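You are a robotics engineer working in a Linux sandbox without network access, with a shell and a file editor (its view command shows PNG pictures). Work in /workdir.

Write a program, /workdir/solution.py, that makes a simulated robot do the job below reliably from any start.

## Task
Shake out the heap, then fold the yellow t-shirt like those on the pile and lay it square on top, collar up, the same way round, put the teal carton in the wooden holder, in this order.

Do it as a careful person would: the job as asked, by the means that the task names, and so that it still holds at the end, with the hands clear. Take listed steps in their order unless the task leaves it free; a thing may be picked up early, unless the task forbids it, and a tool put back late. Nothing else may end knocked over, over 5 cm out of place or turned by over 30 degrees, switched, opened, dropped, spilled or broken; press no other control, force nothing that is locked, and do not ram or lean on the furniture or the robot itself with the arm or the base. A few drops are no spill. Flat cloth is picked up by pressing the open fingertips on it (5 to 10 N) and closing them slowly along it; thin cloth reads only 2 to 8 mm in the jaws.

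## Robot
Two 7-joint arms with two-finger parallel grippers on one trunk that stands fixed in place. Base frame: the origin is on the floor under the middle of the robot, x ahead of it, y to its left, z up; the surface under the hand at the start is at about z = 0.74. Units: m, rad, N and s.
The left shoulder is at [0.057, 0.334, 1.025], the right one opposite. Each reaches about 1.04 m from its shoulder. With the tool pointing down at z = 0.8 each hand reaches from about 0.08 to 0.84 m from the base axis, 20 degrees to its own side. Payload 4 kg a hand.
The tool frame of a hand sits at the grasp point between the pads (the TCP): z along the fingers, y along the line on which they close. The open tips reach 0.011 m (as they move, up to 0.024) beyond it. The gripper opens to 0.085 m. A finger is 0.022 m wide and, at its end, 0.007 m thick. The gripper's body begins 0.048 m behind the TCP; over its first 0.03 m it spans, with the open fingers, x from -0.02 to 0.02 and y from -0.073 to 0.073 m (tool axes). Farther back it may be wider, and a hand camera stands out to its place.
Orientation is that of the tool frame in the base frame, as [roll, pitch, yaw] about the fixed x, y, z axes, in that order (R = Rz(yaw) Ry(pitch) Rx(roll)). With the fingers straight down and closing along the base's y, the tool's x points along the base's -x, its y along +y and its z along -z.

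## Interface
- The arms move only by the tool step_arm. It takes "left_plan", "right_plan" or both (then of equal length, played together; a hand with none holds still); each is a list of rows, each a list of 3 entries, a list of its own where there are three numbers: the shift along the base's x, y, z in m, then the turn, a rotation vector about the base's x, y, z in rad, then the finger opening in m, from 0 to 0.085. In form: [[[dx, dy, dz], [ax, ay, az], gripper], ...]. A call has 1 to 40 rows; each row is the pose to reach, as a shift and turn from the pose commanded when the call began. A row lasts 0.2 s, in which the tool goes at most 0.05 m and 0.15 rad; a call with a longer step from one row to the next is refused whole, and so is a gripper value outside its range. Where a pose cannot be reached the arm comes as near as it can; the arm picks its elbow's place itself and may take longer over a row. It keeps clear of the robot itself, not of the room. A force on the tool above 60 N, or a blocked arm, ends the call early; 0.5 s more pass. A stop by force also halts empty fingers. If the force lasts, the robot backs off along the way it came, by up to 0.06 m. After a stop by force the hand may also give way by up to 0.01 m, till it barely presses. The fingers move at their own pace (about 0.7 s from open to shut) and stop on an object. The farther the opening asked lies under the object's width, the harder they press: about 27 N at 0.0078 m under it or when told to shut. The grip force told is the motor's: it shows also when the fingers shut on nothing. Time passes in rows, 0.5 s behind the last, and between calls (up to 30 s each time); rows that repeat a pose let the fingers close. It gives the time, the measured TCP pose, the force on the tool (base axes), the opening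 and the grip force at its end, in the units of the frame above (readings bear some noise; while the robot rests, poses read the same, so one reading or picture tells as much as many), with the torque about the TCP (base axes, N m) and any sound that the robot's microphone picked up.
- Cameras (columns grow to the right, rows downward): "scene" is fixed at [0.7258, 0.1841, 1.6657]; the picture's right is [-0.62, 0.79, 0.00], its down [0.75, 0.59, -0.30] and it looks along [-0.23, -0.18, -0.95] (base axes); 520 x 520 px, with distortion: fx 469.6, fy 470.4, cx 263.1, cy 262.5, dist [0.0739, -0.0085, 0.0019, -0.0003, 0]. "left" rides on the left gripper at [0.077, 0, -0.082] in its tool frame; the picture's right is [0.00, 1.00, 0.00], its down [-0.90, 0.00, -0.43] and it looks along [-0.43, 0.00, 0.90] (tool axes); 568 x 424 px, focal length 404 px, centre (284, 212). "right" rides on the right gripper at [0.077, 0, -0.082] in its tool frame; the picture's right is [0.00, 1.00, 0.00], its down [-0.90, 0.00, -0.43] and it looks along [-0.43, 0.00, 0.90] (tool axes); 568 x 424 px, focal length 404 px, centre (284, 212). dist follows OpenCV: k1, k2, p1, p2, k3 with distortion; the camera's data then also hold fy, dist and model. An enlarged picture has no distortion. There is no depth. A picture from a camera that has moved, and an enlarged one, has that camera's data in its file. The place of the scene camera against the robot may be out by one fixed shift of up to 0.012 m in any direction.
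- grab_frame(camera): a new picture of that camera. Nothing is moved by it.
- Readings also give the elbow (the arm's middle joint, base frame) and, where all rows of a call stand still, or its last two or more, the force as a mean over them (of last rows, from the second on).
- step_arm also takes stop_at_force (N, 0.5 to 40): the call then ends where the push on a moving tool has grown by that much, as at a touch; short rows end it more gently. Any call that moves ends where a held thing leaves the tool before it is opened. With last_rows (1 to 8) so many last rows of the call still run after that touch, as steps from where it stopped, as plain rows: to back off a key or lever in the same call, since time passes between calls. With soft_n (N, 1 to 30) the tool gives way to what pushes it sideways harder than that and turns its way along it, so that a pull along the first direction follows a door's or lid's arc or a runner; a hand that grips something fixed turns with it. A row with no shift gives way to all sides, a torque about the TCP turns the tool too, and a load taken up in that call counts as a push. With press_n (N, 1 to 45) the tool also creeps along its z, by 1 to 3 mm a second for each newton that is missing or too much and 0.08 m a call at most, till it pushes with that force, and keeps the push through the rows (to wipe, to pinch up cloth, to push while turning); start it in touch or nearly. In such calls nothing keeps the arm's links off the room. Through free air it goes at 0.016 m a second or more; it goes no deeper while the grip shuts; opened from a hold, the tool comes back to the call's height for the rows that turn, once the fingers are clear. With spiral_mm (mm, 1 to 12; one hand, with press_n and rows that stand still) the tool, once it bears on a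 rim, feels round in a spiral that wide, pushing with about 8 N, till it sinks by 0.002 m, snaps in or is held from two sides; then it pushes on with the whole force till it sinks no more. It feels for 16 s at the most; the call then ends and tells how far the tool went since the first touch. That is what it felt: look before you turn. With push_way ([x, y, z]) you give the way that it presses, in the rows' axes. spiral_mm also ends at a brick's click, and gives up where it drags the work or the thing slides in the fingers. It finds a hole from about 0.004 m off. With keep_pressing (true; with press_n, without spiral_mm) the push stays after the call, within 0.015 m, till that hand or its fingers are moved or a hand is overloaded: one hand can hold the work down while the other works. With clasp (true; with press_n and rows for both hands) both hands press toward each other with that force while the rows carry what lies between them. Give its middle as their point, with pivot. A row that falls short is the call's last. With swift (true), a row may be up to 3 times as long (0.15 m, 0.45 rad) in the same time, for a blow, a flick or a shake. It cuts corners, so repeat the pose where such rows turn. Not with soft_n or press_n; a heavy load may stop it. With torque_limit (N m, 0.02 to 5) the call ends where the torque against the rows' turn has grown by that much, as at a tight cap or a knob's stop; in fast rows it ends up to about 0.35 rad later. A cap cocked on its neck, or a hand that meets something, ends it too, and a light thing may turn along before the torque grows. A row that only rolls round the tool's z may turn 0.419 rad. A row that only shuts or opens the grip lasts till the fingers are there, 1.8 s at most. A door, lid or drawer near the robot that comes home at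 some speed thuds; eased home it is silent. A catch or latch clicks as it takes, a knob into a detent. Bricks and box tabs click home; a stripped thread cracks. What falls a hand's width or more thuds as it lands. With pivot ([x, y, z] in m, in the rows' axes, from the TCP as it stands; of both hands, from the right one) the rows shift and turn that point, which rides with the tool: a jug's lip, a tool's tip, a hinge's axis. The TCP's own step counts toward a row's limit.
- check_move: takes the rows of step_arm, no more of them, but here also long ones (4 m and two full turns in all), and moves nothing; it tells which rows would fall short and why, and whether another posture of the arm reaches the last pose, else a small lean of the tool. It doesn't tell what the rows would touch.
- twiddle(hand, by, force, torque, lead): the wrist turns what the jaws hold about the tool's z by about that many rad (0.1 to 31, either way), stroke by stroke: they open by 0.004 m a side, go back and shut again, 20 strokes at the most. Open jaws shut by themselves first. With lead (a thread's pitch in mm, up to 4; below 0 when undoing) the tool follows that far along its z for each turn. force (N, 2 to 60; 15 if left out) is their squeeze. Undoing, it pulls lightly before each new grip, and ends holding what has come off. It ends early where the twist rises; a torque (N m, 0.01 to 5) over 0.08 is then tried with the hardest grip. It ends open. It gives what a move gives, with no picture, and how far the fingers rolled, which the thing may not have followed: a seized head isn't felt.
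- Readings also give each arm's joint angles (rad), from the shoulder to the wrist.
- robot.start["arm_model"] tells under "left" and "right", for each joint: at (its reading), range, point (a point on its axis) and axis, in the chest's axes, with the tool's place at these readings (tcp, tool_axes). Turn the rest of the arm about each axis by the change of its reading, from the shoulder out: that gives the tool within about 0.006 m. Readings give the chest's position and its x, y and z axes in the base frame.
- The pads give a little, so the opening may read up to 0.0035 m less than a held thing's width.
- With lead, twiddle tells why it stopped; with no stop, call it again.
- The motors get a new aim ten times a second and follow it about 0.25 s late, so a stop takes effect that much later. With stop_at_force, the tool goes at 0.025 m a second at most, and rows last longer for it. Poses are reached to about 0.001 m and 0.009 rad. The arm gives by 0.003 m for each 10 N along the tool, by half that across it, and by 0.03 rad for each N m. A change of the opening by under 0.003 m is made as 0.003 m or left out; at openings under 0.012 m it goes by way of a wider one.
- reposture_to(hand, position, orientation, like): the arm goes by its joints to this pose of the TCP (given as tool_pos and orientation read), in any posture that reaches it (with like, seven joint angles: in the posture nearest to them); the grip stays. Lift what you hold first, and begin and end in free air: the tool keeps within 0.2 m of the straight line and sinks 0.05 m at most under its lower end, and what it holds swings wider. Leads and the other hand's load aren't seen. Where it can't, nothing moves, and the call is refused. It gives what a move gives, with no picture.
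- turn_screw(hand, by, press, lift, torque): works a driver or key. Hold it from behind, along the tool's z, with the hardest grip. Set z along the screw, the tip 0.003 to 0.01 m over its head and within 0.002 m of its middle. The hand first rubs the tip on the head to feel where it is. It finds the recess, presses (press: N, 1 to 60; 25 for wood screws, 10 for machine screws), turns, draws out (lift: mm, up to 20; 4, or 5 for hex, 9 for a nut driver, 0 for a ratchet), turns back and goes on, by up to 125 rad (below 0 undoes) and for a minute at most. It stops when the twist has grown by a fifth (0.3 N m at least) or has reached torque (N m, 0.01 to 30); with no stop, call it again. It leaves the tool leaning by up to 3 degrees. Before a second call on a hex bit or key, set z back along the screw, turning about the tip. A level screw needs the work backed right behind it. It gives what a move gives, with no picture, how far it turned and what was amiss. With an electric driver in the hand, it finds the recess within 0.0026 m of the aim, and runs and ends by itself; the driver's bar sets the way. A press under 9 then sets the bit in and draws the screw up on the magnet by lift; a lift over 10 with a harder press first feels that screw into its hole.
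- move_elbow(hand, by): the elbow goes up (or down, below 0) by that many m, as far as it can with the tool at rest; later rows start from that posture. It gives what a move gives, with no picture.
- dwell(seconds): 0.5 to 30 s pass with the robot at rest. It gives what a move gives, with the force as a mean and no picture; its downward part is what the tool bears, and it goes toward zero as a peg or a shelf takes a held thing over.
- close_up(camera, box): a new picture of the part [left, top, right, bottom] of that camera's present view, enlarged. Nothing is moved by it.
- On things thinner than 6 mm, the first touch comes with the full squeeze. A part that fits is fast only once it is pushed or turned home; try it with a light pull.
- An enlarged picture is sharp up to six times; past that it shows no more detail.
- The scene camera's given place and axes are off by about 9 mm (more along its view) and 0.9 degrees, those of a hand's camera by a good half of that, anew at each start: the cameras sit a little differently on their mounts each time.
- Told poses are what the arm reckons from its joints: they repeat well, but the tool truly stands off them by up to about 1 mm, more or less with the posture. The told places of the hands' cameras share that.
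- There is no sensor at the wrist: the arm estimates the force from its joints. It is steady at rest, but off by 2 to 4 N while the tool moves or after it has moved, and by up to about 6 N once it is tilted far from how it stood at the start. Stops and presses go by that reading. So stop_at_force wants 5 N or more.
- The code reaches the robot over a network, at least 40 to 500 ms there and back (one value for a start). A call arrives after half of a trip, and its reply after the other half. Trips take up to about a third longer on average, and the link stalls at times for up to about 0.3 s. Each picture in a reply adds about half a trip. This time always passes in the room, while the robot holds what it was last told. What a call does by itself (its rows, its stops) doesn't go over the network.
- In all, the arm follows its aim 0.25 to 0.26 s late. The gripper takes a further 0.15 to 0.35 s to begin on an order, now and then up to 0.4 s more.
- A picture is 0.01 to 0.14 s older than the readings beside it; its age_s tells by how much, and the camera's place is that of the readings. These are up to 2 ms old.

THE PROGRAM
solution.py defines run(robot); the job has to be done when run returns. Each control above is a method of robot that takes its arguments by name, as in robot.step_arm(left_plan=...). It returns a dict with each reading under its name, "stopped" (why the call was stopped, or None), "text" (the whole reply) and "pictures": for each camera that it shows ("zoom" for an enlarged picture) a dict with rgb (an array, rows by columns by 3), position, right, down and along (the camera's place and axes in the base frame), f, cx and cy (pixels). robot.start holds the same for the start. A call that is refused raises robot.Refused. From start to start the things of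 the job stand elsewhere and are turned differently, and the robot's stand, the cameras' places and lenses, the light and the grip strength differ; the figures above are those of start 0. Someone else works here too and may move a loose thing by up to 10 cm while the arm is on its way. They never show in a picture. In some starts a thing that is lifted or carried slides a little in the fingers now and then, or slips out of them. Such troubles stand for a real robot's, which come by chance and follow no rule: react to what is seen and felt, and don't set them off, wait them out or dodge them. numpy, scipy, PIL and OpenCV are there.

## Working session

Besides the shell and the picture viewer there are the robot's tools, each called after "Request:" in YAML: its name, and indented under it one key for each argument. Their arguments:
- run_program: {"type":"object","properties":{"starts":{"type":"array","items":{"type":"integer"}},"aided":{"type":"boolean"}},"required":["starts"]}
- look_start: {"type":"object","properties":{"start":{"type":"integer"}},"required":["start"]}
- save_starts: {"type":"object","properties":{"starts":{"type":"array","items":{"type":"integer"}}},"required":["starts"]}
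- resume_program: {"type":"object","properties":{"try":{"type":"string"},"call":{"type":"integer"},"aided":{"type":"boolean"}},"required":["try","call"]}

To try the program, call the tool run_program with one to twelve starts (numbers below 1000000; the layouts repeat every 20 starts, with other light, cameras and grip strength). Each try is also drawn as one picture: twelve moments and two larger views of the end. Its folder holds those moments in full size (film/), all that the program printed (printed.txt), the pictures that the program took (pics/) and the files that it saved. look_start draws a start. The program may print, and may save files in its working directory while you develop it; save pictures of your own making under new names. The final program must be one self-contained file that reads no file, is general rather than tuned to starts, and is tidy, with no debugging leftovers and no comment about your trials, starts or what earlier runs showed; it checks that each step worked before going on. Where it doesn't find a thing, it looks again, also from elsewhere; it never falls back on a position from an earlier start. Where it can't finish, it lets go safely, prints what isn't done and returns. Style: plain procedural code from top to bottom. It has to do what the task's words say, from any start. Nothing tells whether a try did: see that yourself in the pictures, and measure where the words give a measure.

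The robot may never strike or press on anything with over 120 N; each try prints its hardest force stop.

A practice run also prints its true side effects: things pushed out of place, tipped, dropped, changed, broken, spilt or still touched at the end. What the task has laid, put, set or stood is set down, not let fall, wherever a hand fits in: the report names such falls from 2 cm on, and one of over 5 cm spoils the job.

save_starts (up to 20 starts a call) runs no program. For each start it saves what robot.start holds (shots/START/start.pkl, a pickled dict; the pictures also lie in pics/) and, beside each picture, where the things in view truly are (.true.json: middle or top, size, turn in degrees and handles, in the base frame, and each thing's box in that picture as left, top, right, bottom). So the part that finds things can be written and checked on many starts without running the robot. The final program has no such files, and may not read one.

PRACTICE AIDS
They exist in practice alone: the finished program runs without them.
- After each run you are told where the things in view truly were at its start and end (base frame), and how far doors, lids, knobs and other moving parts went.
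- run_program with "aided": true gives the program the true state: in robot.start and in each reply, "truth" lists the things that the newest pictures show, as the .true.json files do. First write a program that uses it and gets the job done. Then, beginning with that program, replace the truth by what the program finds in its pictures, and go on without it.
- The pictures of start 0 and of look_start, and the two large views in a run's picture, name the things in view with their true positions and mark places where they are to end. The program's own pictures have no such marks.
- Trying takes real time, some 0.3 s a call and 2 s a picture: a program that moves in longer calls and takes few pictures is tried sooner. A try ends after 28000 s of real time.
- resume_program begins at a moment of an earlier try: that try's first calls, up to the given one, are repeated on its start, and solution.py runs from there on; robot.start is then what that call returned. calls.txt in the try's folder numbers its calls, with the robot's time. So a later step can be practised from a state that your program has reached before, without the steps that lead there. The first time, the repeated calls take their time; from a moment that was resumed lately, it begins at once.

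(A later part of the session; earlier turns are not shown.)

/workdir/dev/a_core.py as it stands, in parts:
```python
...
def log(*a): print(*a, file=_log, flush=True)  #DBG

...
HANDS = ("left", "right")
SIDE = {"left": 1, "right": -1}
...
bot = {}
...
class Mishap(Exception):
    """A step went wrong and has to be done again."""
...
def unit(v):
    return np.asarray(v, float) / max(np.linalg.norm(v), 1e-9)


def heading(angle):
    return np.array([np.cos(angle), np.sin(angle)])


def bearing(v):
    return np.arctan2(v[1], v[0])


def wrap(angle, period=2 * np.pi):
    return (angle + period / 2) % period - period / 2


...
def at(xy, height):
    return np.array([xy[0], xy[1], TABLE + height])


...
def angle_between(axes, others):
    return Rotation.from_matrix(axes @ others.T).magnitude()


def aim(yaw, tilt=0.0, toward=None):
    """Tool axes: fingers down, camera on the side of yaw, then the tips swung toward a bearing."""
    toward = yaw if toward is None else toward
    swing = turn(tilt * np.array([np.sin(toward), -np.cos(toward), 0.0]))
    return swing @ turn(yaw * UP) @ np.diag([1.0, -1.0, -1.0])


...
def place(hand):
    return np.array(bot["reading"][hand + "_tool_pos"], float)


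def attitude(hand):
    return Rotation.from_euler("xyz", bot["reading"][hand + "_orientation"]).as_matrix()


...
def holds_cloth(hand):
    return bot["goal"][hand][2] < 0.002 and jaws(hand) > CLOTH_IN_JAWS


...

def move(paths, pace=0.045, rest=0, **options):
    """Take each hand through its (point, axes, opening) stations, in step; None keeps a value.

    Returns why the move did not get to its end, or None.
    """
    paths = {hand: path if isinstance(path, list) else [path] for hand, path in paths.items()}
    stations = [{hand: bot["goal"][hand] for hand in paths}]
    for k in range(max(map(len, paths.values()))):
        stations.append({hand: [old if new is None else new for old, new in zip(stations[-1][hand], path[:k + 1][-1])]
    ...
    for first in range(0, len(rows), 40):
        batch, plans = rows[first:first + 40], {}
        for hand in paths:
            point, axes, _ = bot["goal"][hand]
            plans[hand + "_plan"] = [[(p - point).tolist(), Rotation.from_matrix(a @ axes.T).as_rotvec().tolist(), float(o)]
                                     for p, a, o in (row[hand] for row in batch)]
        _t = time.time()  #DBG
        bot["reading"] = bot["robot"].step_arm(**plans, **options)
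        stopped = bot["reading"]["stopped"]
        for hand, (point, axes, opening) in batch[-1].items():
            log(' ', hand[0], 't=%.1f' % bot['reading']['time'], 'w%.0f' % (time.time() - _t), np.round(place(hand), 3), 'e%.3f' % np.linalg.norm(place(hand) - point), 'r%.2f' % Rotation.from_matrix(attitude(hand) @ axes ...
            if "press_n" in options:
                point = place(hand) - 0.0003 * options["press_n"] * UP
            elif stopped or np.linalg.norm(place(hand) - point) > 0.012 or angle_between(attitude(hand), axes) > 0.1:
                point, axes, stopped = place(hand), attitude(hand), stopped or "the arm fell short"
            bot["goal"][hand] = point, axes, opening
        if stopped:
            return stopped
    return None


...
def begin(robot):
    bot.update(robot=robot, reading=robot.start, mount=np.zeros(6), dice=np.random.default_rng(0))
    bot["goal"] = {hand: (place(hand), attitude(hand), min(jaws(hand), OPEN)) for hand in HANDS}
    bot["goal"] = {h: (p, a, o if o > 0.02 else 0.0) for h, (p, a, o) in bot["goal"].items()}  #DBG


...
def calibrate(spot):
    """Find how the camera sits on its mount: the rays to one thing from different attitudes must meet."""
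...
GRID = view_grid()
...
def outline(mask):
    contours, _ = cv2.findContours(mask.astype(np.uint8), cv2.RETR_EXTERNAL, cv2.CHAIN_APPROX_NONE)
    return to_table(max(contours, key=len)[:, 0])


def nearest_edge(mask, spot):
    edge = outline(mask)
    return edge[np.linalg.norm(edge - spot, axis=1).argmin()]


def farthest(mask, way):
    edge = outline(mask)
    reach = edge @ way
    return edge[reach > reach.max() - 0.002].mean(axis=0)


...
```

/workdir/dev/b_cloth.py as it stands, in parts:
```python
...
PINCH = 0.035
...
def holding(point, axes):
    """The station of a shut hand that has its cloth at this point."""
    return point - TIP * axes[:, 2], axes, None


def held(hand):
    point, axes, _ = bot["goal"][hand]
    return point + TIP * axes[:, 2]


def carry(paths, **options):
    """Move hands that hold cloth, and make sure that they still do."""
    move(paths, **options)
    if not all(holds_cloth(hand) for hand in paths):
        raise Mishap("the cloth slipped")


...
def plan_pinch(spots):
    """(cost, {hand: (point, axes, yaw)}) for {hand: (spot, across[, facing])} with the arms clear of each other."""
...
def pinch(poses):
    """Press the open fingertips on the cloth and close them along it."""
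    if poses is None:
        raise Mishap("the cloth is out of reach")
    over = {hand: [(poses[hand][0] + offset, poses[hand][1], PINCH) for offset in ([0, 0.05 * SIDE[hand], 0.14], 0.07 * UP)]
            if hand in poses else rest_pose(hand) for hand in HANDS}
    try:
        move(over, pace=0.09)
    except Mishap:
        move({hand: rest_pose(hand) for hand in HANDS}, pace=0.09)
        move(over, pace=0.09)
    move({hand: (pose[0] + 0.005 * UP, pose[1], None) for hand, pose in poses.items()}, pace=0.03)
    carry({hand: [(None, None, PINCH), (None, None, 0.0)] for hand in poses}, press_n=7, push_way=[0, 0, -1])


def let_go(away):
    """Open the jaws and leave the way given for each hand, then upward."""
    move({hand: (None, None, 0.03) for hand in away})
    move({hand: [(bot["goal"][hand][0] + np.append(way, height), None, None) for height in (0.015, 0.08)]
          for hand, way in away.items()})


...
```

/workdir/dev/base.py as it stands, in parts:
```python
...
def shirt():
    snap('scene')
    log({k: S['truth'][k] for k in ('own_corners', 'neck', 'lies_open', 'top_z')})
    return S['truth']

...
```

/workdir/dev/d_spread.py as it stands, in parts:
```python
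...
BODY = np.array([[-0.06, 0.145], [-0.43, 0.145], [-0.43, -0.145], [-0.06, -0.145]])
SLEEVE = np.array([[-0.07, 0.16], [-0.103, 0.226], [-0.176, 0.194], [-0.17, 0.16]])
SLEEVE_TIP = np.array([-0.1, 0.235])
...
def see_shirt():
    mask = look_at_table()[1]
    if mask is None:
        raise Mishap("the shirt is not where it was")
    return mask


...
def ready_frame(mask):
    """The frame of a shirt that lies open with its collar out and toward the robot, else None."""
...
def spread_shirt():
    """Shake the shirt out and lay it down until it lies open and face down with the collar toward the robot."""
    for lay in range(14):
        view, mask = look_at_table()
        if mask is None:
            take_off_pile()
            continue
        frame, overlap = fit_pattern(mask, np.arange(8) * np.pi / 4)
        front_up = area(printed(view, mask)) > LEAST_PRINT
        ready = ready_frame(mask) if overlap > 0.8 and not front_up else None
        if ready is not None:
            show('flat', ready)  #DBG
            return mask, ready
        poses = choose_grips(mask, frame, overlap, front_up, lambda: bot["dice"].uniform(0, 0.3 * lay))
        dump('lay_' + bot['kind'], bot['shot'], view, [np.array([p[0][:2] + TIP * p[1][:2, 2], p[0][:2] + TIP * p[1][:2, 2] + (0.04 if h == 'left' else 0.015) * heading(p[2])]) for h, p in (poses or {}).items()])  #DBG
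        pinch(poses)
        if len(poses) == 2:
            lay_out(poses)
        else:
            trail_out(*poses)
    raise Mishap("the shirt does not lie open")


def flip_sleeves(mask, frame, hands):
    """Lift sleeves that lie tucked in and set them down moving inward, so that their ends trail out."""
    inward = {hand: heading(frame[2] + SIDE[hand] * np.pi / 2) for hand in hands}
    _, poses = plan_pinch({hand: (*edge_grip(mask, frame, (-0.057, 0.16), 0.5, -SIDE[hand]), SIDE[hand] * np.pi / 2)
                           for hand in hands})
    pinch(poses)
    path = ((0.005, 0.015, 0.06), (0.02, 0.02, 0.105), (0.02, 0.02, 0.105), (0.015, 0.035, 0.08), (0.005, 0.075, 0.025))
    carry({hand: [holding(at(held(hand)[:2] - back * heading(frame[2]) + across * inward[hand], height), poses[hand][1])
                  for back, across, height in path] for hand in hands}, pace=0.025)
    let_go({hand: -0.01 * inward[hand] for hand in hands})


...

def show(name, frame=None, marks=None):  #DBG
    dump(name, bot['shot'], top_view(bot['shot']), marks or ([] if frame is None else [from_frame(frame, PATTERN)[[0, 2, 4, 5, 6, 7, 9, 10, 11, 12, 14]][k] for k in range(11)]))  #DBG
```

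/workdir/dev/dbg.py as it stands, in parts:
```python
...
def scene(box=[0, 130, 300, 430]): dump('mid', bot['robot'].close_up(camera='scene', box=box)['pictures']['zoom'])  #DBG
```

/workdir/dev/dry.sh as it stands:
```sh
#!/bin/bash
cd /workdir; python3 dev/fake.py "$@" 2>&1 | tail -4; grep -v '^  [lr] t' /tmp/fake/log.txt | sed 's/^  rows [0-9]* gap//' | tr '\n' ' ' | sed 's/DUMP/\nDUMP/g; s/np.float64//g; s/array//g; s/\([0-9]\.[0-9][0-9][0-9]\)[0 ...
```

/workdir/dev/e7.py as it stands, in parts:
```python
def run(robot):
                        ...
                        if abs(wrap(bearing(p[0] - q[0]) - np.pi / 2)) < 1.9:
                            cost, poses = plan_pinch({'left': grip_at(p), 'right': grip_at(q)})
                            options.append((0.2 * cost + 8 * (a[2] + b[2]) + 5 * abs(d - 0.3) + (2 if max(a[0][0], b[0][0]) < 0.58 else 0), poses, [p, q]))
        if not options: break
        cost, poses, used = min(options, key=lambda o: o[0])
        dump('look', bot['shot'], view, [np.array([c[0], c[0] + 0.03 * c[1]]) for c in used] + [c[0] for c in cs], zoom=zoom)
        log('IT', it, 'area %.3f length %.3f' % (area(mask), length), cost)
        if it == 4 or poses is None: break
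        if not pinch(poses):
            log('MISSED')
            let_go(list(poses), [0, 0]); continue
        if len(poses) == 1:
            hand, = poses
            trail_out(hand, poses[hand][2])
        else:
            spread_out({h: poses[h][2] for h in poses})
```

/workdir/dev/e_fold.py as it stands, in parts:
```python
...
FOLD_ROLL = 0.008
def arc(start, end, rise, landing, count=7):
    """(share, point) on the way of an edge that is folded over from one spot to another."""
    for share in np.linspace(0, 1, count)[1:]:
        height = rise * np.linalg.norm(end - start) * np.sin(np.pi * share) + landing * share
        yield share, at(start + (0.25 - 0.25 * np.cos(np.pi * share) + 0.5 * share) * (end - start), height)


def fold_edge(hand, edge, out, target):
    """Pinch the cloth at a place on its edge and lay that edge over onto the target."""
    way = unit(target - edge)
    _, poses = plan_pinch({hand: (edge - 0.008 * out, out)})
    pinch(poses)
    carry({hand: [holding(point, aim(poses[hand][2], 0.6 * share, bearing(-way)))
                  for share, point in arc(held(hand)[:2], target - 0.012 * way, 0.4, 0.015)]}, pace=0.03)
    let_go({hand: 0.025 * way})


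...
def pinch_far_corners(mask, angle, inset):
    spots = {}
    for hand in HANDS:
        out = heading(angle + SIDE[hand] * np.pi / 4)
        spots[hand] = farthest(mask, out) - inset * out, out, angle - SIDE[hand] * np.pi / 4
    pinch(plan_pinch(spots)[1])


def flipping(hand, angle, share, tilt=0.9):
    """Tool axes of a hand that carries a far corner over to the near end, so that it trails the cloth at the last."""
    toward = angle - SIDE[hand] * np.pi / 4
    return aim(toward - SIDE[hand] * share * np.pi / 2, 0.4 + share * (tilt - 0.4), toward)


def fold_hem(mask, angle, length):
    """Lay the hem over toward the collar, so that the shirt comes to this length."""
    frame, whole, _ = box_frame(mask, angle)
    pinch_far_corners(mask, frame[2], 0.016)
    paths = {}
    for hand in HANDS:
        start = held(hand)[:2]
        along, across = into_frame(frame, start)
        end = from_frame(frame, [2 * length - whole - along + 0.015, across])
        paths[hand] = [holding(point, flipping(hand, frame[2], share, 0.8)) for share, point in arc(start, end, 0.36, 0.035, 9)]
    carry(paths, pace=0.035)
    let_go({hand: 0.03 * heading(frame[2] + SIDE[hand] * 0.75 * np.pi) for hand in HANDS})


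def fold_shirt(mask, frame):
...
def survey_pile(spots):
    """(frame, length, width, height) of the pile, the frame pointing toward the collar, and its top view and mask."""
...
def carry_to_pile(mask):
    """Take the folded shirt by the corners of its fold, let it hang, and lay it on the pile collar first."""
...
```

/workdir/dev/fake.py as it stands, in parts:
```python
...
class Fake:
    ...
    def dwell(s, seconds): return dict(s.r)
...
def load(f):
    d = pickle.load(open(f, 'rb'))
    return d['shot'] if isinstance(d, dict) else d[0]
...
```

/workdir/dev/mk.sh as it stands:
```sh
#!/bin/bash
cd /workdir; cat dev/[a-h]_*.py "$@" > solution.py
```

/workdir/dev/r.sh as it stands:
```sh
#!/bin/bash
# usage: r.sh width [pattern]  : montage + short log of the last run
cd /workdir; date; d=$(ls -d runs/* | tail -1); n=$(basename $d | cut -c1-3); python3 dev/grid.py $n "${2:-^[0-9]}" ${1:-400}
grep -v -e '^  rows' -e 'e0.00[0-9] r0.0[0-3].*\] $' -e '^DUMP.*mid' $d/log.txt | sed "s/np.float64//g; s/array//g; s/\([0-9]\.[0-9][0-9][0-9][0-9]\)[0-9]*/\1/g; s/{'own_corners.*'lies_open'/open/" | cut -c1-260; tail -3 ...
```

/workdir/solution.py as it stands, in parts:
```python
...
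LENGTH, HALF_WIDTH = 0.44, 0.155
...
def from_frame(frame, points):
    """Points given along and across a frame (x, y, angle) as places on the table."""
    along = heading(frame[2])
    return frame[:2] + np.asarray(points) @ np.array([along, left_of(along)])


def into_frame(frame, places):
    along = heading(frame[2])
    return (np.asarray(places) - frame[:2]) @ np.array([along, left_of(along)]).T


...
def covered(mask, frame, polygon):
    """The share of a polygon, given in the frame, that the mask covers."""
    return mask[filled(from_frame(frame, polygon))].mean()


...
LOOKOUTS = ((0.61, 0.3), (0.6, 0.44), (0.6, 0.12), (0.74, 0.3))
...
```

View /workdir/view/m.jpg

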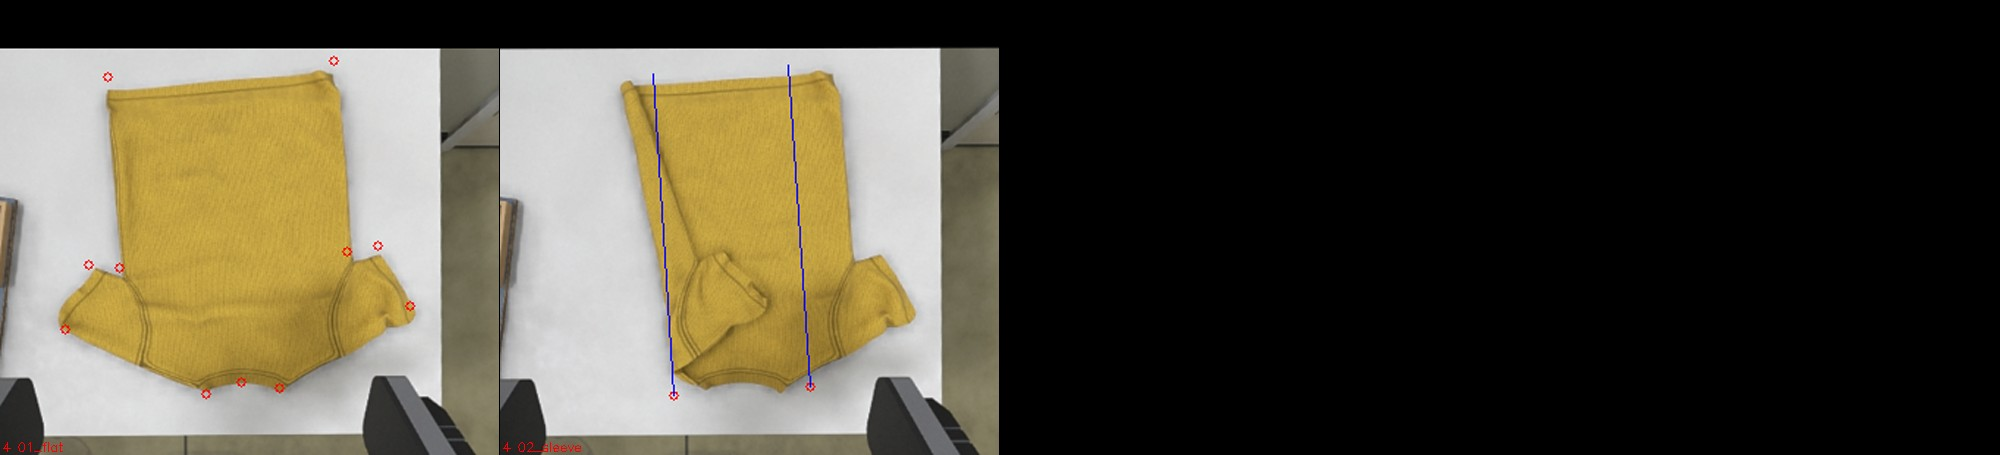

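```bash
cd /workdir; mkdir -p dev/old/v1; cp dev/[a-h]_*.py dev/old/v1/
python3 - <<'EOF'
import re
def sub(f, a, b):
    s=open(f).read(); assert a in s, (f,a); open(f,'w').write(s.replace(a,b,1))
A='dev/a_core.py'
sub(A,'''def move(paths, pace''','''def off_pose(hand, point, axes):
    return np.linalg.norm(place(hand) - point) > 0.01 or angle_between(attitude(hand), axes) > 0.1


def move(paths, pace''')
sub(A,'''        stopped = bot["reading"]["stopped"]
        for hand,''','''        stopped = bot["reading"]["stopped"]
        if not stopped and "press_n" not in options and any(off_pose(hand, *batch[-1][hand][:2]) for hand in paths):
            log('  late', [np.round(place(hand) - batch[-1][hand][0], 3) for hand in paths])  #DBG
            bot["reading"] = bot["robot"].dwell(seconds=0.5)
        for hand,''')
sub(A,'''elif stopped or np.linalg.norm(place(hand) - point) > 0.012 or angle_between(attitude(hand), axes) > 0.1:''','''elif stopped or off_pose(hand, point, axes):''')
sub(A,'''    edge = outline(mask)
    reach = edge @ way
    return edge[reach > reach.max() - 0.002].mean(axis=0)
''','''    if not mask.any():
        raise Mishap("the shirt is not where it was")
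    reach = GRID[mask] @ way
    return GRID[mask][reach > reach.max() - 0.002].mean(axis=0)
''')
B='dev/b_cloth.py'
sub(B,'''    """Press the open fingertips on the cloth and close them along it."""''','''    """Press the open fingertips on the cloth and close them along it; tells whether each hand got hold."""''')
sub(B,'''    carry({hand: [(None, None, PINCH), (None, None, 0.0)] for hand in poses}, press_n=7, push_way=[0, 0, -1])
''','''    move({hand: [(None, None, PINCH), (None, None, 0.0)] for hand in poses}, press_n=7, push_way=[0, 0, -1])
    if all(holds_cloth(hand) for hand in poses):
        return True
    log('MISSED')  #DBG
    let_go({hand: np.zeros(2) for hand in poses})
    return False
''')
D='dev/d_spread.py'
sub(D,'''        pinch(poses)
        if len(poses) == 2:''','''        if not pinch(poses):
            continue
        if len(poses) == 2:''')
s=open(D).read()
i=s.index('def flip_sleeves'); j=s.index('def show(')
s=s[:i]+'''# ---------------------------------------------------------------- smoothing it out

def zone(frame, along=(-1, 1), across=(-1, 1)):
    """The part of the top view between these bounds in a frame."""
    x, y = np.moveaxis(into_frame(frame, GRID), -1, 0)
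    return (x > min(along)) & (x < max(along)) & (y > min(across)) & (y < max(across))


def take(mask, grips, inset):
    """Pinch the shirt inside its outermost points for {hand: (zone, way out[, facing])}; gives the poses and inset.

    After a miss it looks again and goes farther in.
    """
    for depth in inset + np.array([0.0, 0.007, 0.014]):
        _, poses = plan_pinch({hand: (farthest(mask & part, out) - depth * out, out, *facing)
                               for hand, (part, out, *facing) in grips.items()})
        if pinch(poses):
            return poses, depth
        mask = see_shirt()
    raise Mishap("the cloth will not be pinched")


def take_far_corners(mask, angle):
    return take(mask, {hand: (True, heading(angle + SIDE[hand] * np.pi / 4), angle - SIDE[hand] * np.pi / 4)
                       for hand in HANDS}, 0.016)


def draw(targets, ways):
    """Draw held cloth along the table to these places and leave it there."""
    carry({hand: [holding(at(spot, 0.015), bot["goal"][hand][1]) for spot in (held(hand), target)]
           for hand, target in targets.items()}, pace=0.015)
    let_go({hand: 0.02 * way for hand, way in ways.items()})


def flip_sleeves(mask, frame, hands):
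    """Lift sleeves that lie tucked in and set them down moving inward, so that their ends trail out."""
    inward = {hand: heading(frame[2] + SIDE[hand] * np.pi / 2) for hand in hands}
    poses, _ = take(mask, {hand: (zone(frame, across=-SIDE[hand] * np.array([0.155, 0.165])),
                                  heading(frame[2] - SIDE[hand] * 0.5), SIDE[hand] * np.pi / 2) for hand in hands}, 0.01)
    path = ((0.015, 0.015, 0.06), (0.04, 0.02, 0.105), (0.04, 0.02, 0.105), (0.025, 0.035, 0.08), (0.005, 0.075, 0.025))
    carry({hand: [holding(at(held(hand)[:2] - back * heading(frame[2]) + across * inward[hand], height), poses[hand][1])
                  for back, across, height in path] for hand in hands}, pace=0.025)
    let_go({hand: -0.01 * inward[hand] for hand in hands})


def pull_sleeves(mask, frame, hands):
    """Draw the sleeves out flat by their tips."""
    ways = {hand: heading(frame[2] - SIDE[hand] * 1.35) for hand in hands}
    _, inset = take(mask, {hand: (zone(frame, (-0.22, 0)), ways[hand]) for hand in hands}, 0.01)
    draw({hand: from_frame(frame, SLEEVE_TIP * [1, -SIDE[hand]]) - (inset - 0.005) * ways[hand] for hand in hands}, ways)


def pull_hem(mask, frame):
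    """Draw the body out flat by the corners of the hem."""
    _, inset = take_far_corners(mask, wrap(frame[2] + np.pi))
    corner = np.array([-LENGTH, HALF_WIDTH]) + 0.6 * inset * np.array([1, -1])
    draw({hand: from_frame(frame, corner * [1, -SIDE[hand]]) for hand in HANDS},
         {hand: -heading(frame[2]) for hand in HANDS})


def smooth_shirt(mask, frame):
    """Bring out sleeves that are tucked in; gives the mask and frame of the flat shirt."""
    for _ in range(2):
        tucked = [hand for hand in HANDS if covered(mask, frame, SLEEVE * [1, -SIDE[hand]]) < 0.85]
        log('SLEEVES', [covered(mask, frame, SLEEVE * [1, -SIDE[hand]]) for hand in HANDS])  #DBG
        if not tucked:
            break
        flip_sleeves(mask, frame, tucked)
        mask = see_shirt()
        show('flip', frame)  #DBG
        pull_sleeves(mask, frame, tucked)
        mask = see_shirt()
        show('pull', frame)  #DBG
        if covered(mask, frame, BODY) < 0.97:
            pull_hem(mask, frame)
            mask = see_shirt()
            show('hem', frame)  #DBG
        frame = ready_frame(mask)
        if frame is None:
            raise Mishap("the shirt got out of shape")
    return mask, frame


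'''+s[j:]
open(D,'w').write(s)
E='dev/e_fold.py'
s=open(E).read()
i=s.index('def fold_edge'); j=s.index('def flipping')
s=s[:i]+'''def fold_edge(hand, mask, part, out, inset, target):
    """Pinch the outermost point of a part of the shirt and lay it over onto the target."""
    way = unit(target - farthest(mask & part, out))
    poses, inset = take(mask, {hand: (part, out)}, inset)
    end = target - inset * (out - 2 * (out @ way) * way) - 0.004 * way
    carry({hand: [holding(point, aim(poses[hand][2], 0.6 * share, bearing(-way)))
                  for share, point in arc(held(hand)[:2], end, 0.4, 0.015)]}, pace=0.03)
    let_go({hand: 0.025 * way})


def mirrored(frame, spot, across):
    """Where a spot comes to lie when it is folded over the line this far across the frame."""
    x, y = into_frame(frame, spot)
    return from_frame(frame, [x, 2 * across - np.sign(across) * FOLD_ROLL - y])


def fold_sides(mask, frame, width):
    """Fold each side onto the back, first at the sleeve, then at the hem."""
    lines = [from_frame(frame, [[0, s * width / 2], [-0.44, s * width / 2]]) for s in (1, -1)]  #DBG
    cuff, hem = zone(frame, (-0.133, -0.123)), zone(frame, (-1, -0.3))
    for hand in HANDS:
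        side = -SIDE[hand]
        out, corner_out = (heading(frame[2] + side * angle) for angle in (np.pi / 2, 2.2))
        targets = [mirrored(frame, spot, side * width / 2) for spot in (farthest(mask & cuff, out), farthest(mask, corner_out))]
        fold_edge(hand, mask, cuff, out, 0.01, targets[0])
        mask = see_shirt()
        show('sleeve', marks=lines)  #DBG
        fold_edge(hand, mask, hem, corner_out, 0.014, targets[1])
        mask = see_shirt()
        show('side', marks=lines)  #DBG
    return mask


'''+s[j:]
s=s.replace('pinch_far_corners(mask, frame[2], 0.016)','take_far_corners(mask, frame[2])')
open(E,'w').write(s)
EOF
cat > dev/e18.py <<'EOF'

def run(robot):
    begin(robot)
    calibrate((0.63, 0.3))
    bot['pile'] = survey_pile(LOOKOUTS)[0]
    bot['pile'] = bot['pile'][0], 0.222, 0.186, bot['pile'][3]
    mask = see_shirt()
    frame = ready_frame(mask)
    show('flat', frame)
    mask = fold_shirt(mask, frame)
    carry_to_pile(mask)
    survey_pile([(0.61, 0.3)])
    log(bot['truth']['yellow t-shirt'])
EOF
bash dev/mk.sh dev/e18.py; python3 -m py_compile solution.py; python3 -m pyflakes solution.py 2>/dev/null | head
```

```text
(no output)
```

Request:
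resume_program:
  try: "020_start4"
  call: 105
  aided: true

```text
start 4: the program crashed; ended at 408 s after 71 calls; force stops 0; side effects: none; picture: runs/021_start4/film.png
truly, at the start (base frame, m): yellow t-shirt middle [0.656, 0.073, 0.772], its own corners (two of the hem, then the upper outer ends) [[0.66, -0.006, 0.741], [0.651, 0.066, 0.741], [0.754, 0.123, 0.741], [0.579, 0.019, 0.741]], the middle of its top edge [0.678, 0.157, 0.745], 20% lying open; teal carton middle [0.562, 0.289, 0.763], turned -93.0 degrees; wooden holder top [0.706, 0.272, 0.753], turned -97.0 degrees; folded yellow t-shirt middle [0.651, 0.442, 0.78], turned -96.0 degrees; pile board middle [0.651, 0.401, 0.753], turned -97.0 degrees; folded yellow t-shirt middle [0.661, 0.439, 0.759], turned -98.0 degrees
truly, at the end (base frame, m): yellow t-shirt middle [0.647, 0.448, 0.798], its own corners (two of the hem, then the upper outer ends) [[0.725, 0.54, 0.751], [0.715, 0.298, 0.768], [0.697, 0.467, 0.801], [0.71, 0.458, 0.806]], the middle of its top edge [0.753, 0.445, 0.792], 35% lying open; teal carton middle [0.562, 0.289, 0.763], turned -93.0 degrees; wooden holder top [0.706, 0.272, 0.753], turned -97.0 degrees; folded yellow t-shirt middle [0.651, 0.442, 0.78], turned -96.0 degrees; pile board middle [0.651, 0.401, 0.753], turned -97.0 degrees; folded yellow t-shirt middle [0.661, 0.439, 0.759], turned -98.0 degrees
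Traceback (most recent call last):
  File "solution.py", line 1160, in run
    survey_pile([(0.61, 0.3)])
    ~~~~~~~~~~~^^^^^^^^^^^^^^^
  File "solution.py", line 1004, in survey_pile
    raise Failed("the pile is nowhere to be seen")
<run_path>.Failed: the pile is nowhere to be seen
```

```bash
cd /workdir; bash dev/r.sh 400
```

```text
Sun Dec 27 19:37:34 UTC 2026
CAL [ 3.   2.1 -1.1 -1.1  6.  -1.9] 1005 791
DUMP 01_pile open: 0.93, 'top_z': 0.762}
PILE (([ 0.6499,  0.4431, -0.0809 ]), (0.2211), (0.1827)) 0.0459 {'name': 'folded yellow t-shirt', 'centre': [0.651, 0.442, 0.78], 'size': [0.189, 0.229, 0.021], 'yaw': -96.0, 'tilt': 0, 'foot_top_z': [0.77, 0.791]}
READY angle 0.07 body 0.992 misfit 0.0017 along -0.006 across -0.007 turn -0.03 beyond 0.021
DUMP 02_flat open: 0.93, 'top_z': 0.762}
DUMP 03_sleeve open: 0.74, 'top_z': 0.772}
DUMP 04_side open: 0.72, 'top_z': 0.773}
DUMP 05_sleeve open: 0.54, 'top_z': 0.779}
DUMP 06_side open: 0.5, 'top_z': 0.778}
STRIP (([ 0.7267 , -0.0538,  6.3828]), (0.4477), (0.1856))
  late [([-0.007,  0.002, -0.032]), ([-0.006, -0.001, -0.024])]
posture left 367.0 [-0.037, 0.272, 0.021, 1.6, -0.017, 1.119, 0.063]
DUMP 07_folded open: 0.28, 'top_z': 0.787}
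FOLDED (([ 0.6201, -0.0766,  0.0906]), (0.2181), (0.2123)) {'name': 'yellow t-shirt', 'centre': [0.63, -0.067, 0.754], 'corners': [[0.505, -0.007, 0.763], [0.53, -0.16, 0.772], [0.724, -0.157, 0.757], [0.71, 0.027, 0.774]], 'top_z': 0.787, 'own_corners': [[0.5
posture left 404.6 [-0.058, 0.272, -0.012, 1.602, 0.0, 1.114, 0.045]
174 404.6 s reposture_to
  File "solution.py", line 1004, in survey_pile
    raise Failed("the pile is nowhere to be seen")
<run_path>.Failed: the pile is nowhere to be seen
```

View /workdir/view/m.jpg

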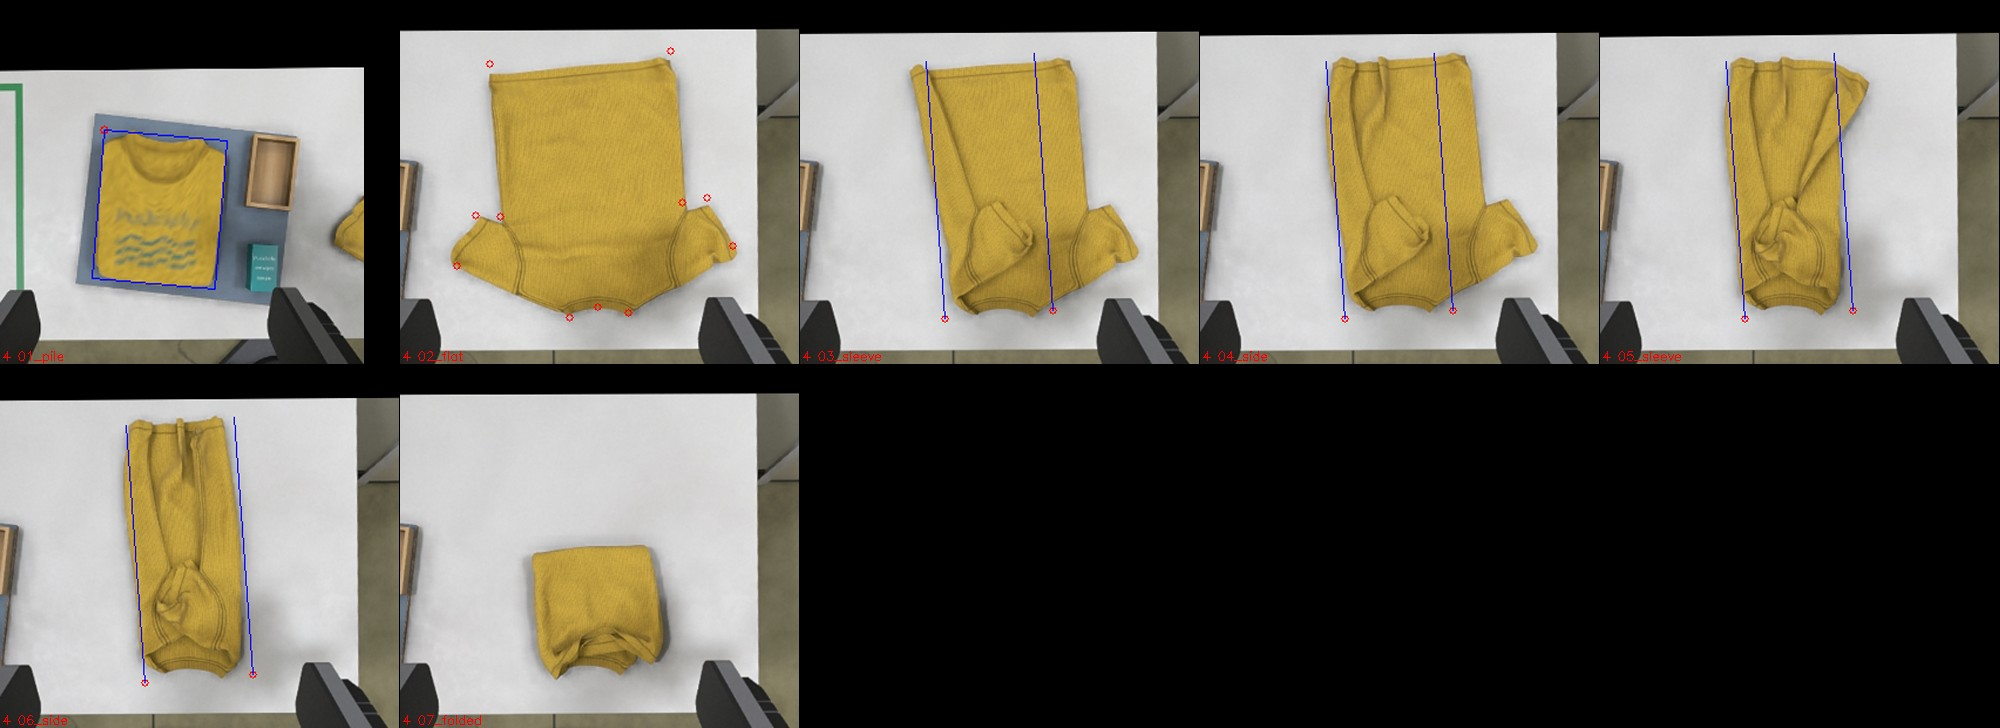

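View /workdir/runs/021_start4/film.png

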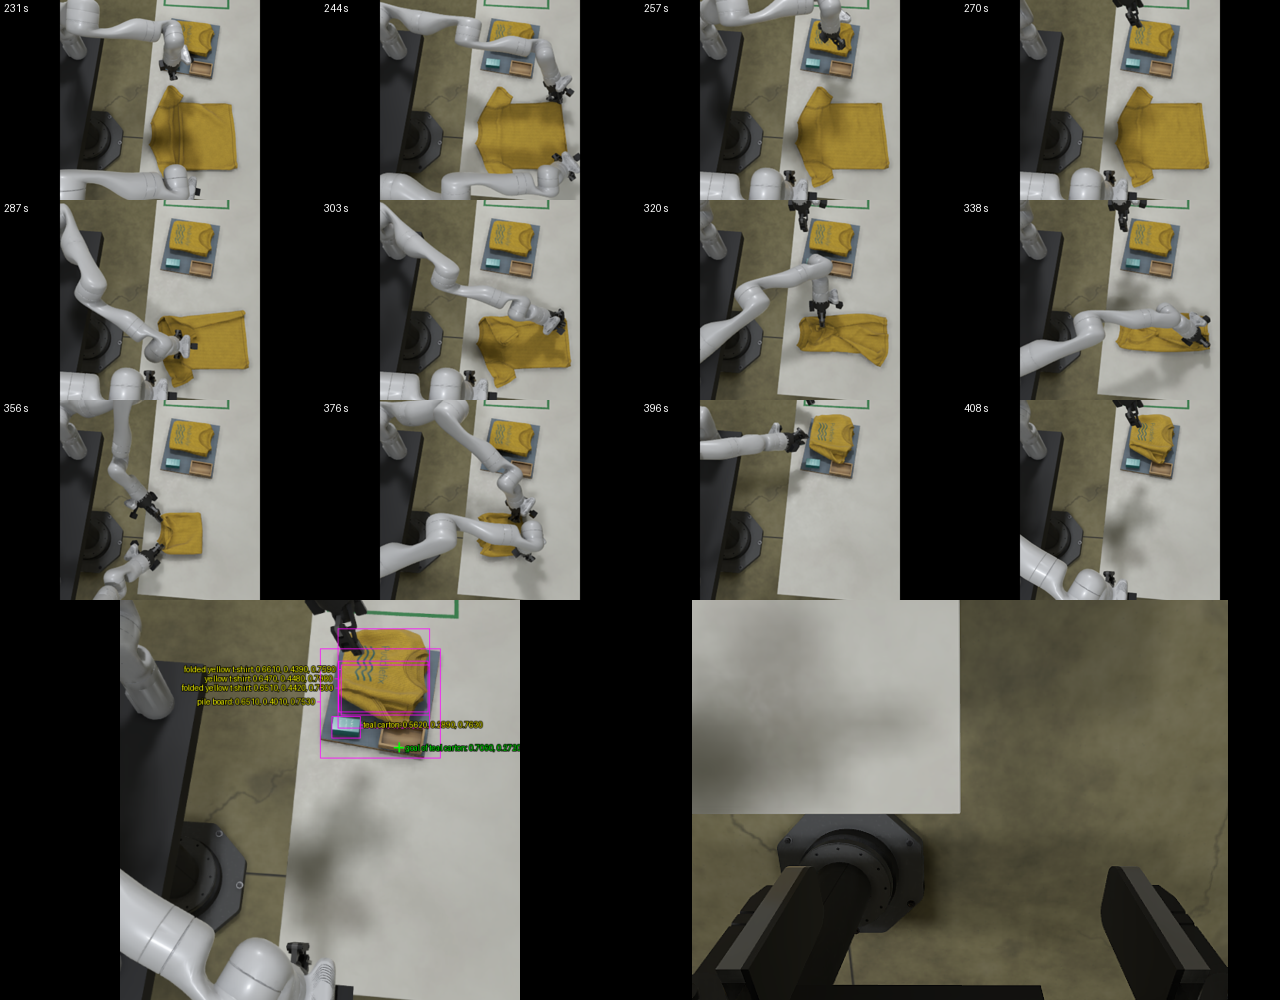

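```bash
cd /workdir; grep -v '^  rows' runs/021_start4/log.txt | sed -n '/06_side/,$p' | cut -c1-420 | head -60; cat runs/021_start4/calls.txt | sed -n '140,175p' | tr '\n' ';'; python3 - <<'EOF'
import json,glob,numpy as np
for s in range(20):
    T=json.load(open(glob.glob(f'/workdir/shots/{s}/pics/*scene.true.json')[0]))['things']
    p=max([t for t in T if t['name']=='folded yellow t-shirt'],key=lambda t:t['centre'][2])
    c=np.array(p['centre'][:2]); a=np.radians(p['yaw']+90); u=np.array([np.cos(a),np.sin(a)]); v=np.array([-u[1],u[0]])
    fr=c+0.085*u-0.08*v
    print(s,c,round(np.degrees(a)),fr.round(3),round(np.linalg.norm(np.append(fr,0.82)-[0.057,-0.334,1.025]),3))
EOF
```

```text
DUMP 06_side {'own_corners': [[0.935, -0.002, 0.747], [0.919, -0.074, 0.762], [0.618, -0.019, 0.778], [0.628, -0.106, 0.761]], 'neck': [0.521, -0.064, 0.742], 'lies_open': 0.5, 'top_z': 0.778}
STRIP (array([ 0.7267822 , -0.05382175,  6.38285352]), np.float64(0.4477666934288756), np.float64(0.18567396287548482))
  late [array([-0.007,  0.002, -0.032]), array([-0.006, -0.001, -0.024])]
  l t=347.5 w5 [0.919 0.03  0.827] e0.006 r0.00 0.0348 [-1.7, -1.3, -0.2] [0.3, 1.3, 0.5, 0.6, -1.1, 0.7, 1.0] 
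  r t=347.5 w5 [ 0.926 -0.109  0.832] e0.003 r0.00 0.0351 [1.6, -1.7, 2.2] [0.1, 1.3, -0.1, 0.5, -0.2, 0.7, 0.6] 
  l t=348.9 w2 [0.92  0.029 0.767] e0.002 r0.01 0.0351 [-1.6, -1.3, 4.1] [0.3, 1.4, 0.4, 0.6, -1.1, 0.6, 1.1] 
  r t=348.9 w2 [ 0.928 -0.109  0.768] e0.001 r0.01 0.0351 [1.5, -0.9, 4.5] [0.1, 1.4, -0.2, 0.5, -0.2, 0.6, 0.6] 
  l t=350.9 w8 [0.921 0.027 0.768] e0.001 r0.01 0.0032 [-2.5, -1.9, 6.0] [0.3, 1.4, 0.4, 0.6, -1.2, 0.6, 1.1] 
  r t=350.9 w8 [ 0.927 -0.108  0.769] e0.001 r0.01 0.0035 [0.5, -0.7, 6.0] [0.1, 1.4, -0.2, 0.5, -0.3, 0.6, 0.7] 
  l t=356.3 w25 [ 0.51  -0.012  0.782] e0.007 r0.01 0.0032 [-0.7, 0.3, -1.4] [0.1, 1.0, -0.7, 2.2, -0.4, -0.8, 2.4] 
  r t=356.3 w25 [ 0.53  -0.152  0.785] e0.004 r0.00 0.0032 [0.3, -1.0, 1.6] [-0.5, 1.0, -0.7, 2.2, 0.3, -0.4, 2.3] 
  l t=357.9 w6 [ 0.51  -0.011  0.782] e0.008 r0.01 0.03 [-0.4, 0.4, -1.4] [0.1, 1.0, -0.7, 2.2, -0.4, -0.8, 2.4] 
  r t=357.9 w6 [ 0.531 -0.152  0.785] e0.004 r0.00 0.0305 [0.4, -0.9, 1.5] [-0.5, 1.0, -0.7, 2.2, 0.3, -0.4, 2.3] 
  l t=359.3 w4 [0.487 0.008 0.862] e0.007 r0.01 0.03 [-2.0, -1.3, -0.5] [0.1, 0.7, -0.7, 2.3, -0.6, -0.6, 2.4] 
  r t=359.3 w4 [ 0.511 -0.175  0.866] e0.003 r0.01 0.0305 [0.5, -1.9, -0.1] [-0.7, 0.8, -0.9, 2.3, 0.3, -0.2, 2.2] 
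posture left 367.0 [-0.037, 0.272, 0.021, 1.6, -0.017, 1.119, 0.063]
  l t=370.8 w2 [ 0.557 -0.04   1.249] e0.001 r0.01 0.0853 [-1.0, 1.1, -0.1] [0.8, 0.5, -0.1, 0.6, 0.5, 1.6, -0.8] 
  r t=370.8 w2 [ 0.519 -0.351  1.027] e0.003 r0.00 0.0853 [0.4, -0.3, 1.8] [0.5, 0.3, 0.7, 1.6, -0.2, 1.1, 0.3] 
DUMP 07_folded {'own_corners': [[0.524, -0.027, 0.747], [0.547, -0.156, 0.742], [0.615, -0.016, 0.763], [0.632, -0.106, 0.759]], 'neck': [0.527, -0.062, 0.742], 'lies_open': 0.28, 'top_z': 0.787}
FOLDED (array([ 0.62014747, -0.07662296,  0.09065873]), np.float64(0.21819110586803891), np.float64(0.21239691738844096)) {'name': 'yellow t-shirt', 'centre': [0.63, -0.067, 0.754], 'corners': [[0.505, -0.007, 0.763], [0.53, -0.16, 0.772], [0.724, -0.157, 0.757], [0.71, 0.027, 0.774]], 'top_z': 0.787, 'own_corners': [[0.524, -0.027, 0.747], [0.547, -0.156, 0.742], [0.615, -0.016, 0.763], [0.632, -0.106, 0.759]], 'lie
  l t=374.5 w2 [0.707 0.017 0.834] e0.000 r0.00 0.0348 [-0.7, 0.3, -0.4] [0.3, 1.0, -0.3, 1.1, 0.3, 0.8, -0.1] 
  r t=374.5 w2 [ 0.713 -0.147  0.828] e0.004 r0.00 0.0356 [0.5, -2.0, 0.8] [0.4, 1.1, 0.4, 0.7, -0.4, 1.3, 0.6] 
  l t=375.9 w3 [0.708 0.015 0.773] e0.005 r0.01 0.0348 [-2.3, 1.0, 6.2] [0.3, 1.1, -0.3, 1.1, 0.3, 0.7, -0.1] 
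  r t=375.9 w3 [ 0.715 -0.146  0.77 ] e0.004 r0.00 0.0356 [-3.0, 0.2, 10.7] [0.4, 1.2, 0.4, 0.8, -0.4, 1.2, 0.6] 
  l t=378.0 w11 [0.707 0.013 0.773] e0.006 r0.01 0.0043 [-3.5, -1.3, 6.4] [0.3, 1.1, -0.3, 1.1, 0.3, 0.7, -0.1] 
  r t=378.0 w11 [ 0.714 -0.144  0.772] e0.006 r0.01 0.0035 [-1.0, 2.9, 7.2] [0.4, 1.2, 0.4, 0.8, -0.4, 1.2, 0.6] 
  l t=382.0 w20 [0.552 0.007 1.047] e0.005 r0.00 0.0041 [-1.5, -2.7, -0.5] [-0.0, 0.4, -0.7, 1.7, 0.4, 0.5, 0.6] 
  r t=382.0 w20 [ 0.568 -0.169  1.047] e0.004 r0.01 0.0032 [1.8, 0.9, 0.0] [-0.2, 0.3, -0.4, 1.8, -0.6, 0.7, 1.9] 
  l t=387.9 w23 [0.747 0.524 1.047] e0.005 r0.00 0.0035 [-1.6, -2.8, -1.3] [-0.7, 1.1, -1.1, 0.5, 0.3, 1.5, 1.9] 
  r t=387.9 w23 [0.73  0.344 1.043] e0.003 r0.00 0.0032 [0.9, 0.8, 1.5] [0.8, 1.1, 0.1, 0.5, -0.1, 0.5, 0.7] 
  l t=392.6 w25 [0.548 0.544 0.816] e0.005 r0.00 0.0035 [-1.8, -2.2, -0.8] [-1.5, 1.5, -1.3, 1.6, 0.6, 0.8, 2.8] 
  r t=392.6 w25 [0.534 0.362 0.817] e0.003 r0.01 0.0032 [1.4, -1.1, 1.7] [1.3, 1.1, 0.5, 1.2, 0.2, 0.0, 0.8] 
  l t=394.2 w8 [0.547 0.543 0.816] e0.004 r0.00 0.0297 [-3.2, -0.2, -1.7] [-1.5, 1.5, -1.3, 1.6, 0.6, 0.8, 2.8] 
  r t=394.2 w8 [0.533 0.362 0.817] e0.003 r0.01 0.03 [0.7, -2.5, 1.2] [1.3, 1.1, 0.5, 1.2, 0.2, 0.0, 0.8] 
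  l t=395.8 w6 [0.525 0.57  0.896] e0.004 r0.00 0.0297 [-1.0, 0.7, -0.4] [-1.6, 1.4, -1.4, 1.5, 0.5, 1.0, 2.8] 
  r t=395.8 w6 [0.506 0.339 0.897] e0.003 r0.01 0.03 [1.5, -1.5, 1.3] [1.3, 0.9, 0.5, 1.4, 0.3, 0.1, 0.8] 
posture left 404.6 [-0.058, 0.272, -0.012, 1.602, 0.0, 1.114, 0.045]
  l t=407.7 w3 [0.574 0.3   1.132] e0.001 r0.01 0.0853 [-1.4, -0.1, -0.1] [0.0, 0.2, -0.0, 1.5, 0.0, 1.0, -0.1] 
  r t=407.7 w3 [ 0.519 -0.352  1.029] e0.003 r0.00 0.0853 [0.9, -1.2, 0.9] [0.7, 0.4, 1.1, 1.6, -0.4, 1.2, 0.4] 
140 312.2 s step_arm;141 313.6 s step_arm;142 316.6 s step_arm;143 320.0 s step_arm;144 322.1 s step_arm;145 324.1 s step_arm;146 327.2 s step_arm;147 327.5 s grab_frame;148 330.6 s step_arm;149 332.0 s step_arm;150 333.8 s step_arm;151 336.6 s step_arm;152 338.0 s step_arm;153 339.6 s step_arm;154 342.4 s step_arm;155 342.7 s grab_frame;156 346.2 s step_arm;157 347.5 s dwell;158 348.9 s step_arm;159 350.9 s step_arm;160 356.3 s step_arm;161 357.9 s step_arm;162 359.3 s step_arm;163 367.0 s reposture_to;164 370.8 s step_arm;165 371.1 s grab_frame;166 374.5 s step_arm;167 375.9 s step_arm;168 378.0 s step_arm;169 382.0 s step_arm;170 387.9 s step_arm;171 392.6 s step_arm;172 394.2 s step_arm;173 395.8 s step_arm;174 404.6 s reposture_to;175 407.7 s step_arm;0 [0.66  0.446] -5 [0.738 0.359] 0.993Traceback (most recent call last):
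  File "<stdin>", line 4, in <module>
ValueError: max() iterable argument is empty
```

```bash
cd /workdir; python3 - <<'EOF'
E='dev/e_fold.py'
s=open(E).read()
i=s.index('def fold_edge'); j=s.index('def flipping')
s=s[:i]+'''def mirrored(frame, spot, across):
    """Where a spot comes to lie when it is folded over the line this far across the frame."""
    x, y = into_frame(frame, spot)
    return from_frame(frame, [x, 2 * across - np.sign(across) * FOLD_ROLL - y])


def fold_side(mask, frame, side, width):
    """Fold one side onto the back, held by the cuff and by the corner of the hem."""
    near, far = HANDS[::side]
    poses, _ = take(mask, {near: (zone(frame, (-0.128, -0.118)), heading(frame[2] + side * np.pi / 2)),
                           far: (zone(frame, (-1, -0.3)), heading(frame[2] + side * 2.0))}, 0.011)
    log('POSES', {h: (round(p[2], 2), round(np.arccos(-p[1][2, 2]), 2)) for h, p in poses.items()})  #DBG
    carry({hand: [holding(point, poses[hand][1])
                  for _, point in arc(held(hand)[:2], mirrored(frame, held(hand)[:2], side * width / 2), 0.42, 0.015)]
           for hand in HANDS}, pace=0.03)
    let_go({hand: 0.025 * heading(frame[2] - side * np.pi / 2) for hand in HANDS})


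def fold_sides(mask, frame, width):
    lines = [from_frame(frame, [[0, s * width / 2], [-0.44, s * width / 2]]) for s in (1, -1)]  #DBG
    for side in (-1, 1):
        fold_side(mask, frame, side, width)
        mask = see_shirt()
        show('side', marks=lines)  #DBG
    return mask


'''+s[j:]
open(E,'w').write(s)
EOF
cat > dev/e19.py <<'EOF'

def run(robot):
    begin(robot)
    bot['mount'] = np.array([3, 2.1, -1.1, -1.1, 6, -1.9]) / 1000
    bot['pile'] = np.array([0.651, 0.442, -0.1]), 0.222, 0.186, 0.051
    mask = see_shirt()
    frame = ready_frame(mask)
    show('flat', frame)
    mask = fold_shirt(mask, frame)
EOF
bash dev/mk.sh dev/e19.py; bash dev/dry.sh runs/021_start4/02_flat.pkl runs/021_start4/04_side.pkl runs/021_start4/06_side.pkl runs/021_start4/07_folded.pkl; python3 - <<'EOF'
import json,glob,numpy as np
for s in range(20):
    T=[t for f in glob.glob(f'/workdir/shots/{s}/pics/*.true.json') for t in json.load(open(f))['things'] if t['name']=='folded yellow t-shirt']
    if not T: print(s,'none'); continue
    p=max(T,key=lambda t:t['centre'][2])
    c=np.array(p['centre'][:2]); a=np.radians(p['yaw']+90); u=np.array([np.cos(a),np.sin(a)]); v=np.array([-u[1],u[0]])
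    fr=c+0.085*u-0.08*v
    print(s,c,round(np.degrees(a)),fr.round(3),round(np.linalg.norm(np.append(fr,0.82)-[0.057,-0.334,1.025]),3))
EOF
```

```text
ok 0.4208385944366455
 0.187 READY angle 0.07 body 0.993 misfit 0.001 along -0.005 across -0.006 turn -0.03 beyond 0.020 
DUMP 01_flat   0.021  0.021  0.033 POSES {'right': ((0.52), (0.5)), 'left': ((-0.36), (0.6))}  0.008  0.123  0.119  0.119 
DUMP 02_side   0.026  0.026  0.048 POSES {'left': ((-0.38), (0.8)), 'right': ((0.5), (0.7))}  0.020  0.164  0.161  0.139 
DUMP 03_side  STRIP (([ 0.724, -0.056,  6.388]), (0.448), (0.185))  0.037  0.037  0.037  0.000  0.062  0.062  0.079 
DUMP 04_folded  FOLDED (([ 0.618, -0.079 ,  0.090]), (0.218), (0.212)) None 
0 [0.66  0.446] -5 [0.738 0.359] 0.993
1 none
2 [0.624 0.421] -4 [0.703 0.335] 0.953
3 [0.68  0.453] -15 [0.741 0.354] 0.992
4 [0.651 0.442] -6 [0.727 0.354] 0.982
5 [0.668 0.444] -6 [0.744 0.356] 0.995
6 [0.632 0.445] -5 [0.71  0.358] 0.973
7 [0.616 0.415] 0 [0.701 0.335] 0.951
8 [0.629 0.428] 5 [0.721 0.356] 0.979
9 [0.62  0.448] 2 [0.708 0.371] 0.981
10 [0.625 0.437] -3 [0.706 0.353] 0.967
11 [0.619 0.424] -2 [0.701 0.341] 0.955
12 [0.625 0.418] -3 [0.706 0.334] 0.953
13 [0.654 0.446] -9 [0.725 0.354] 0.981
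14 [0.675 0.424] -11 [0.743 0.329] 0.976
15 [0.63 0.43] 6 [0.723 0.359] 0.983
16 [0.613 0.436] 10 [0.711 0.372] 0.984
17 [0.595 0.422] 0 [0.68  0.342] 0.942
18 [0.638 0.436] -1 [0.722 0.355] 0.979
19 [0.684 0.444] -14 [0.747 0.346] 0.99
```

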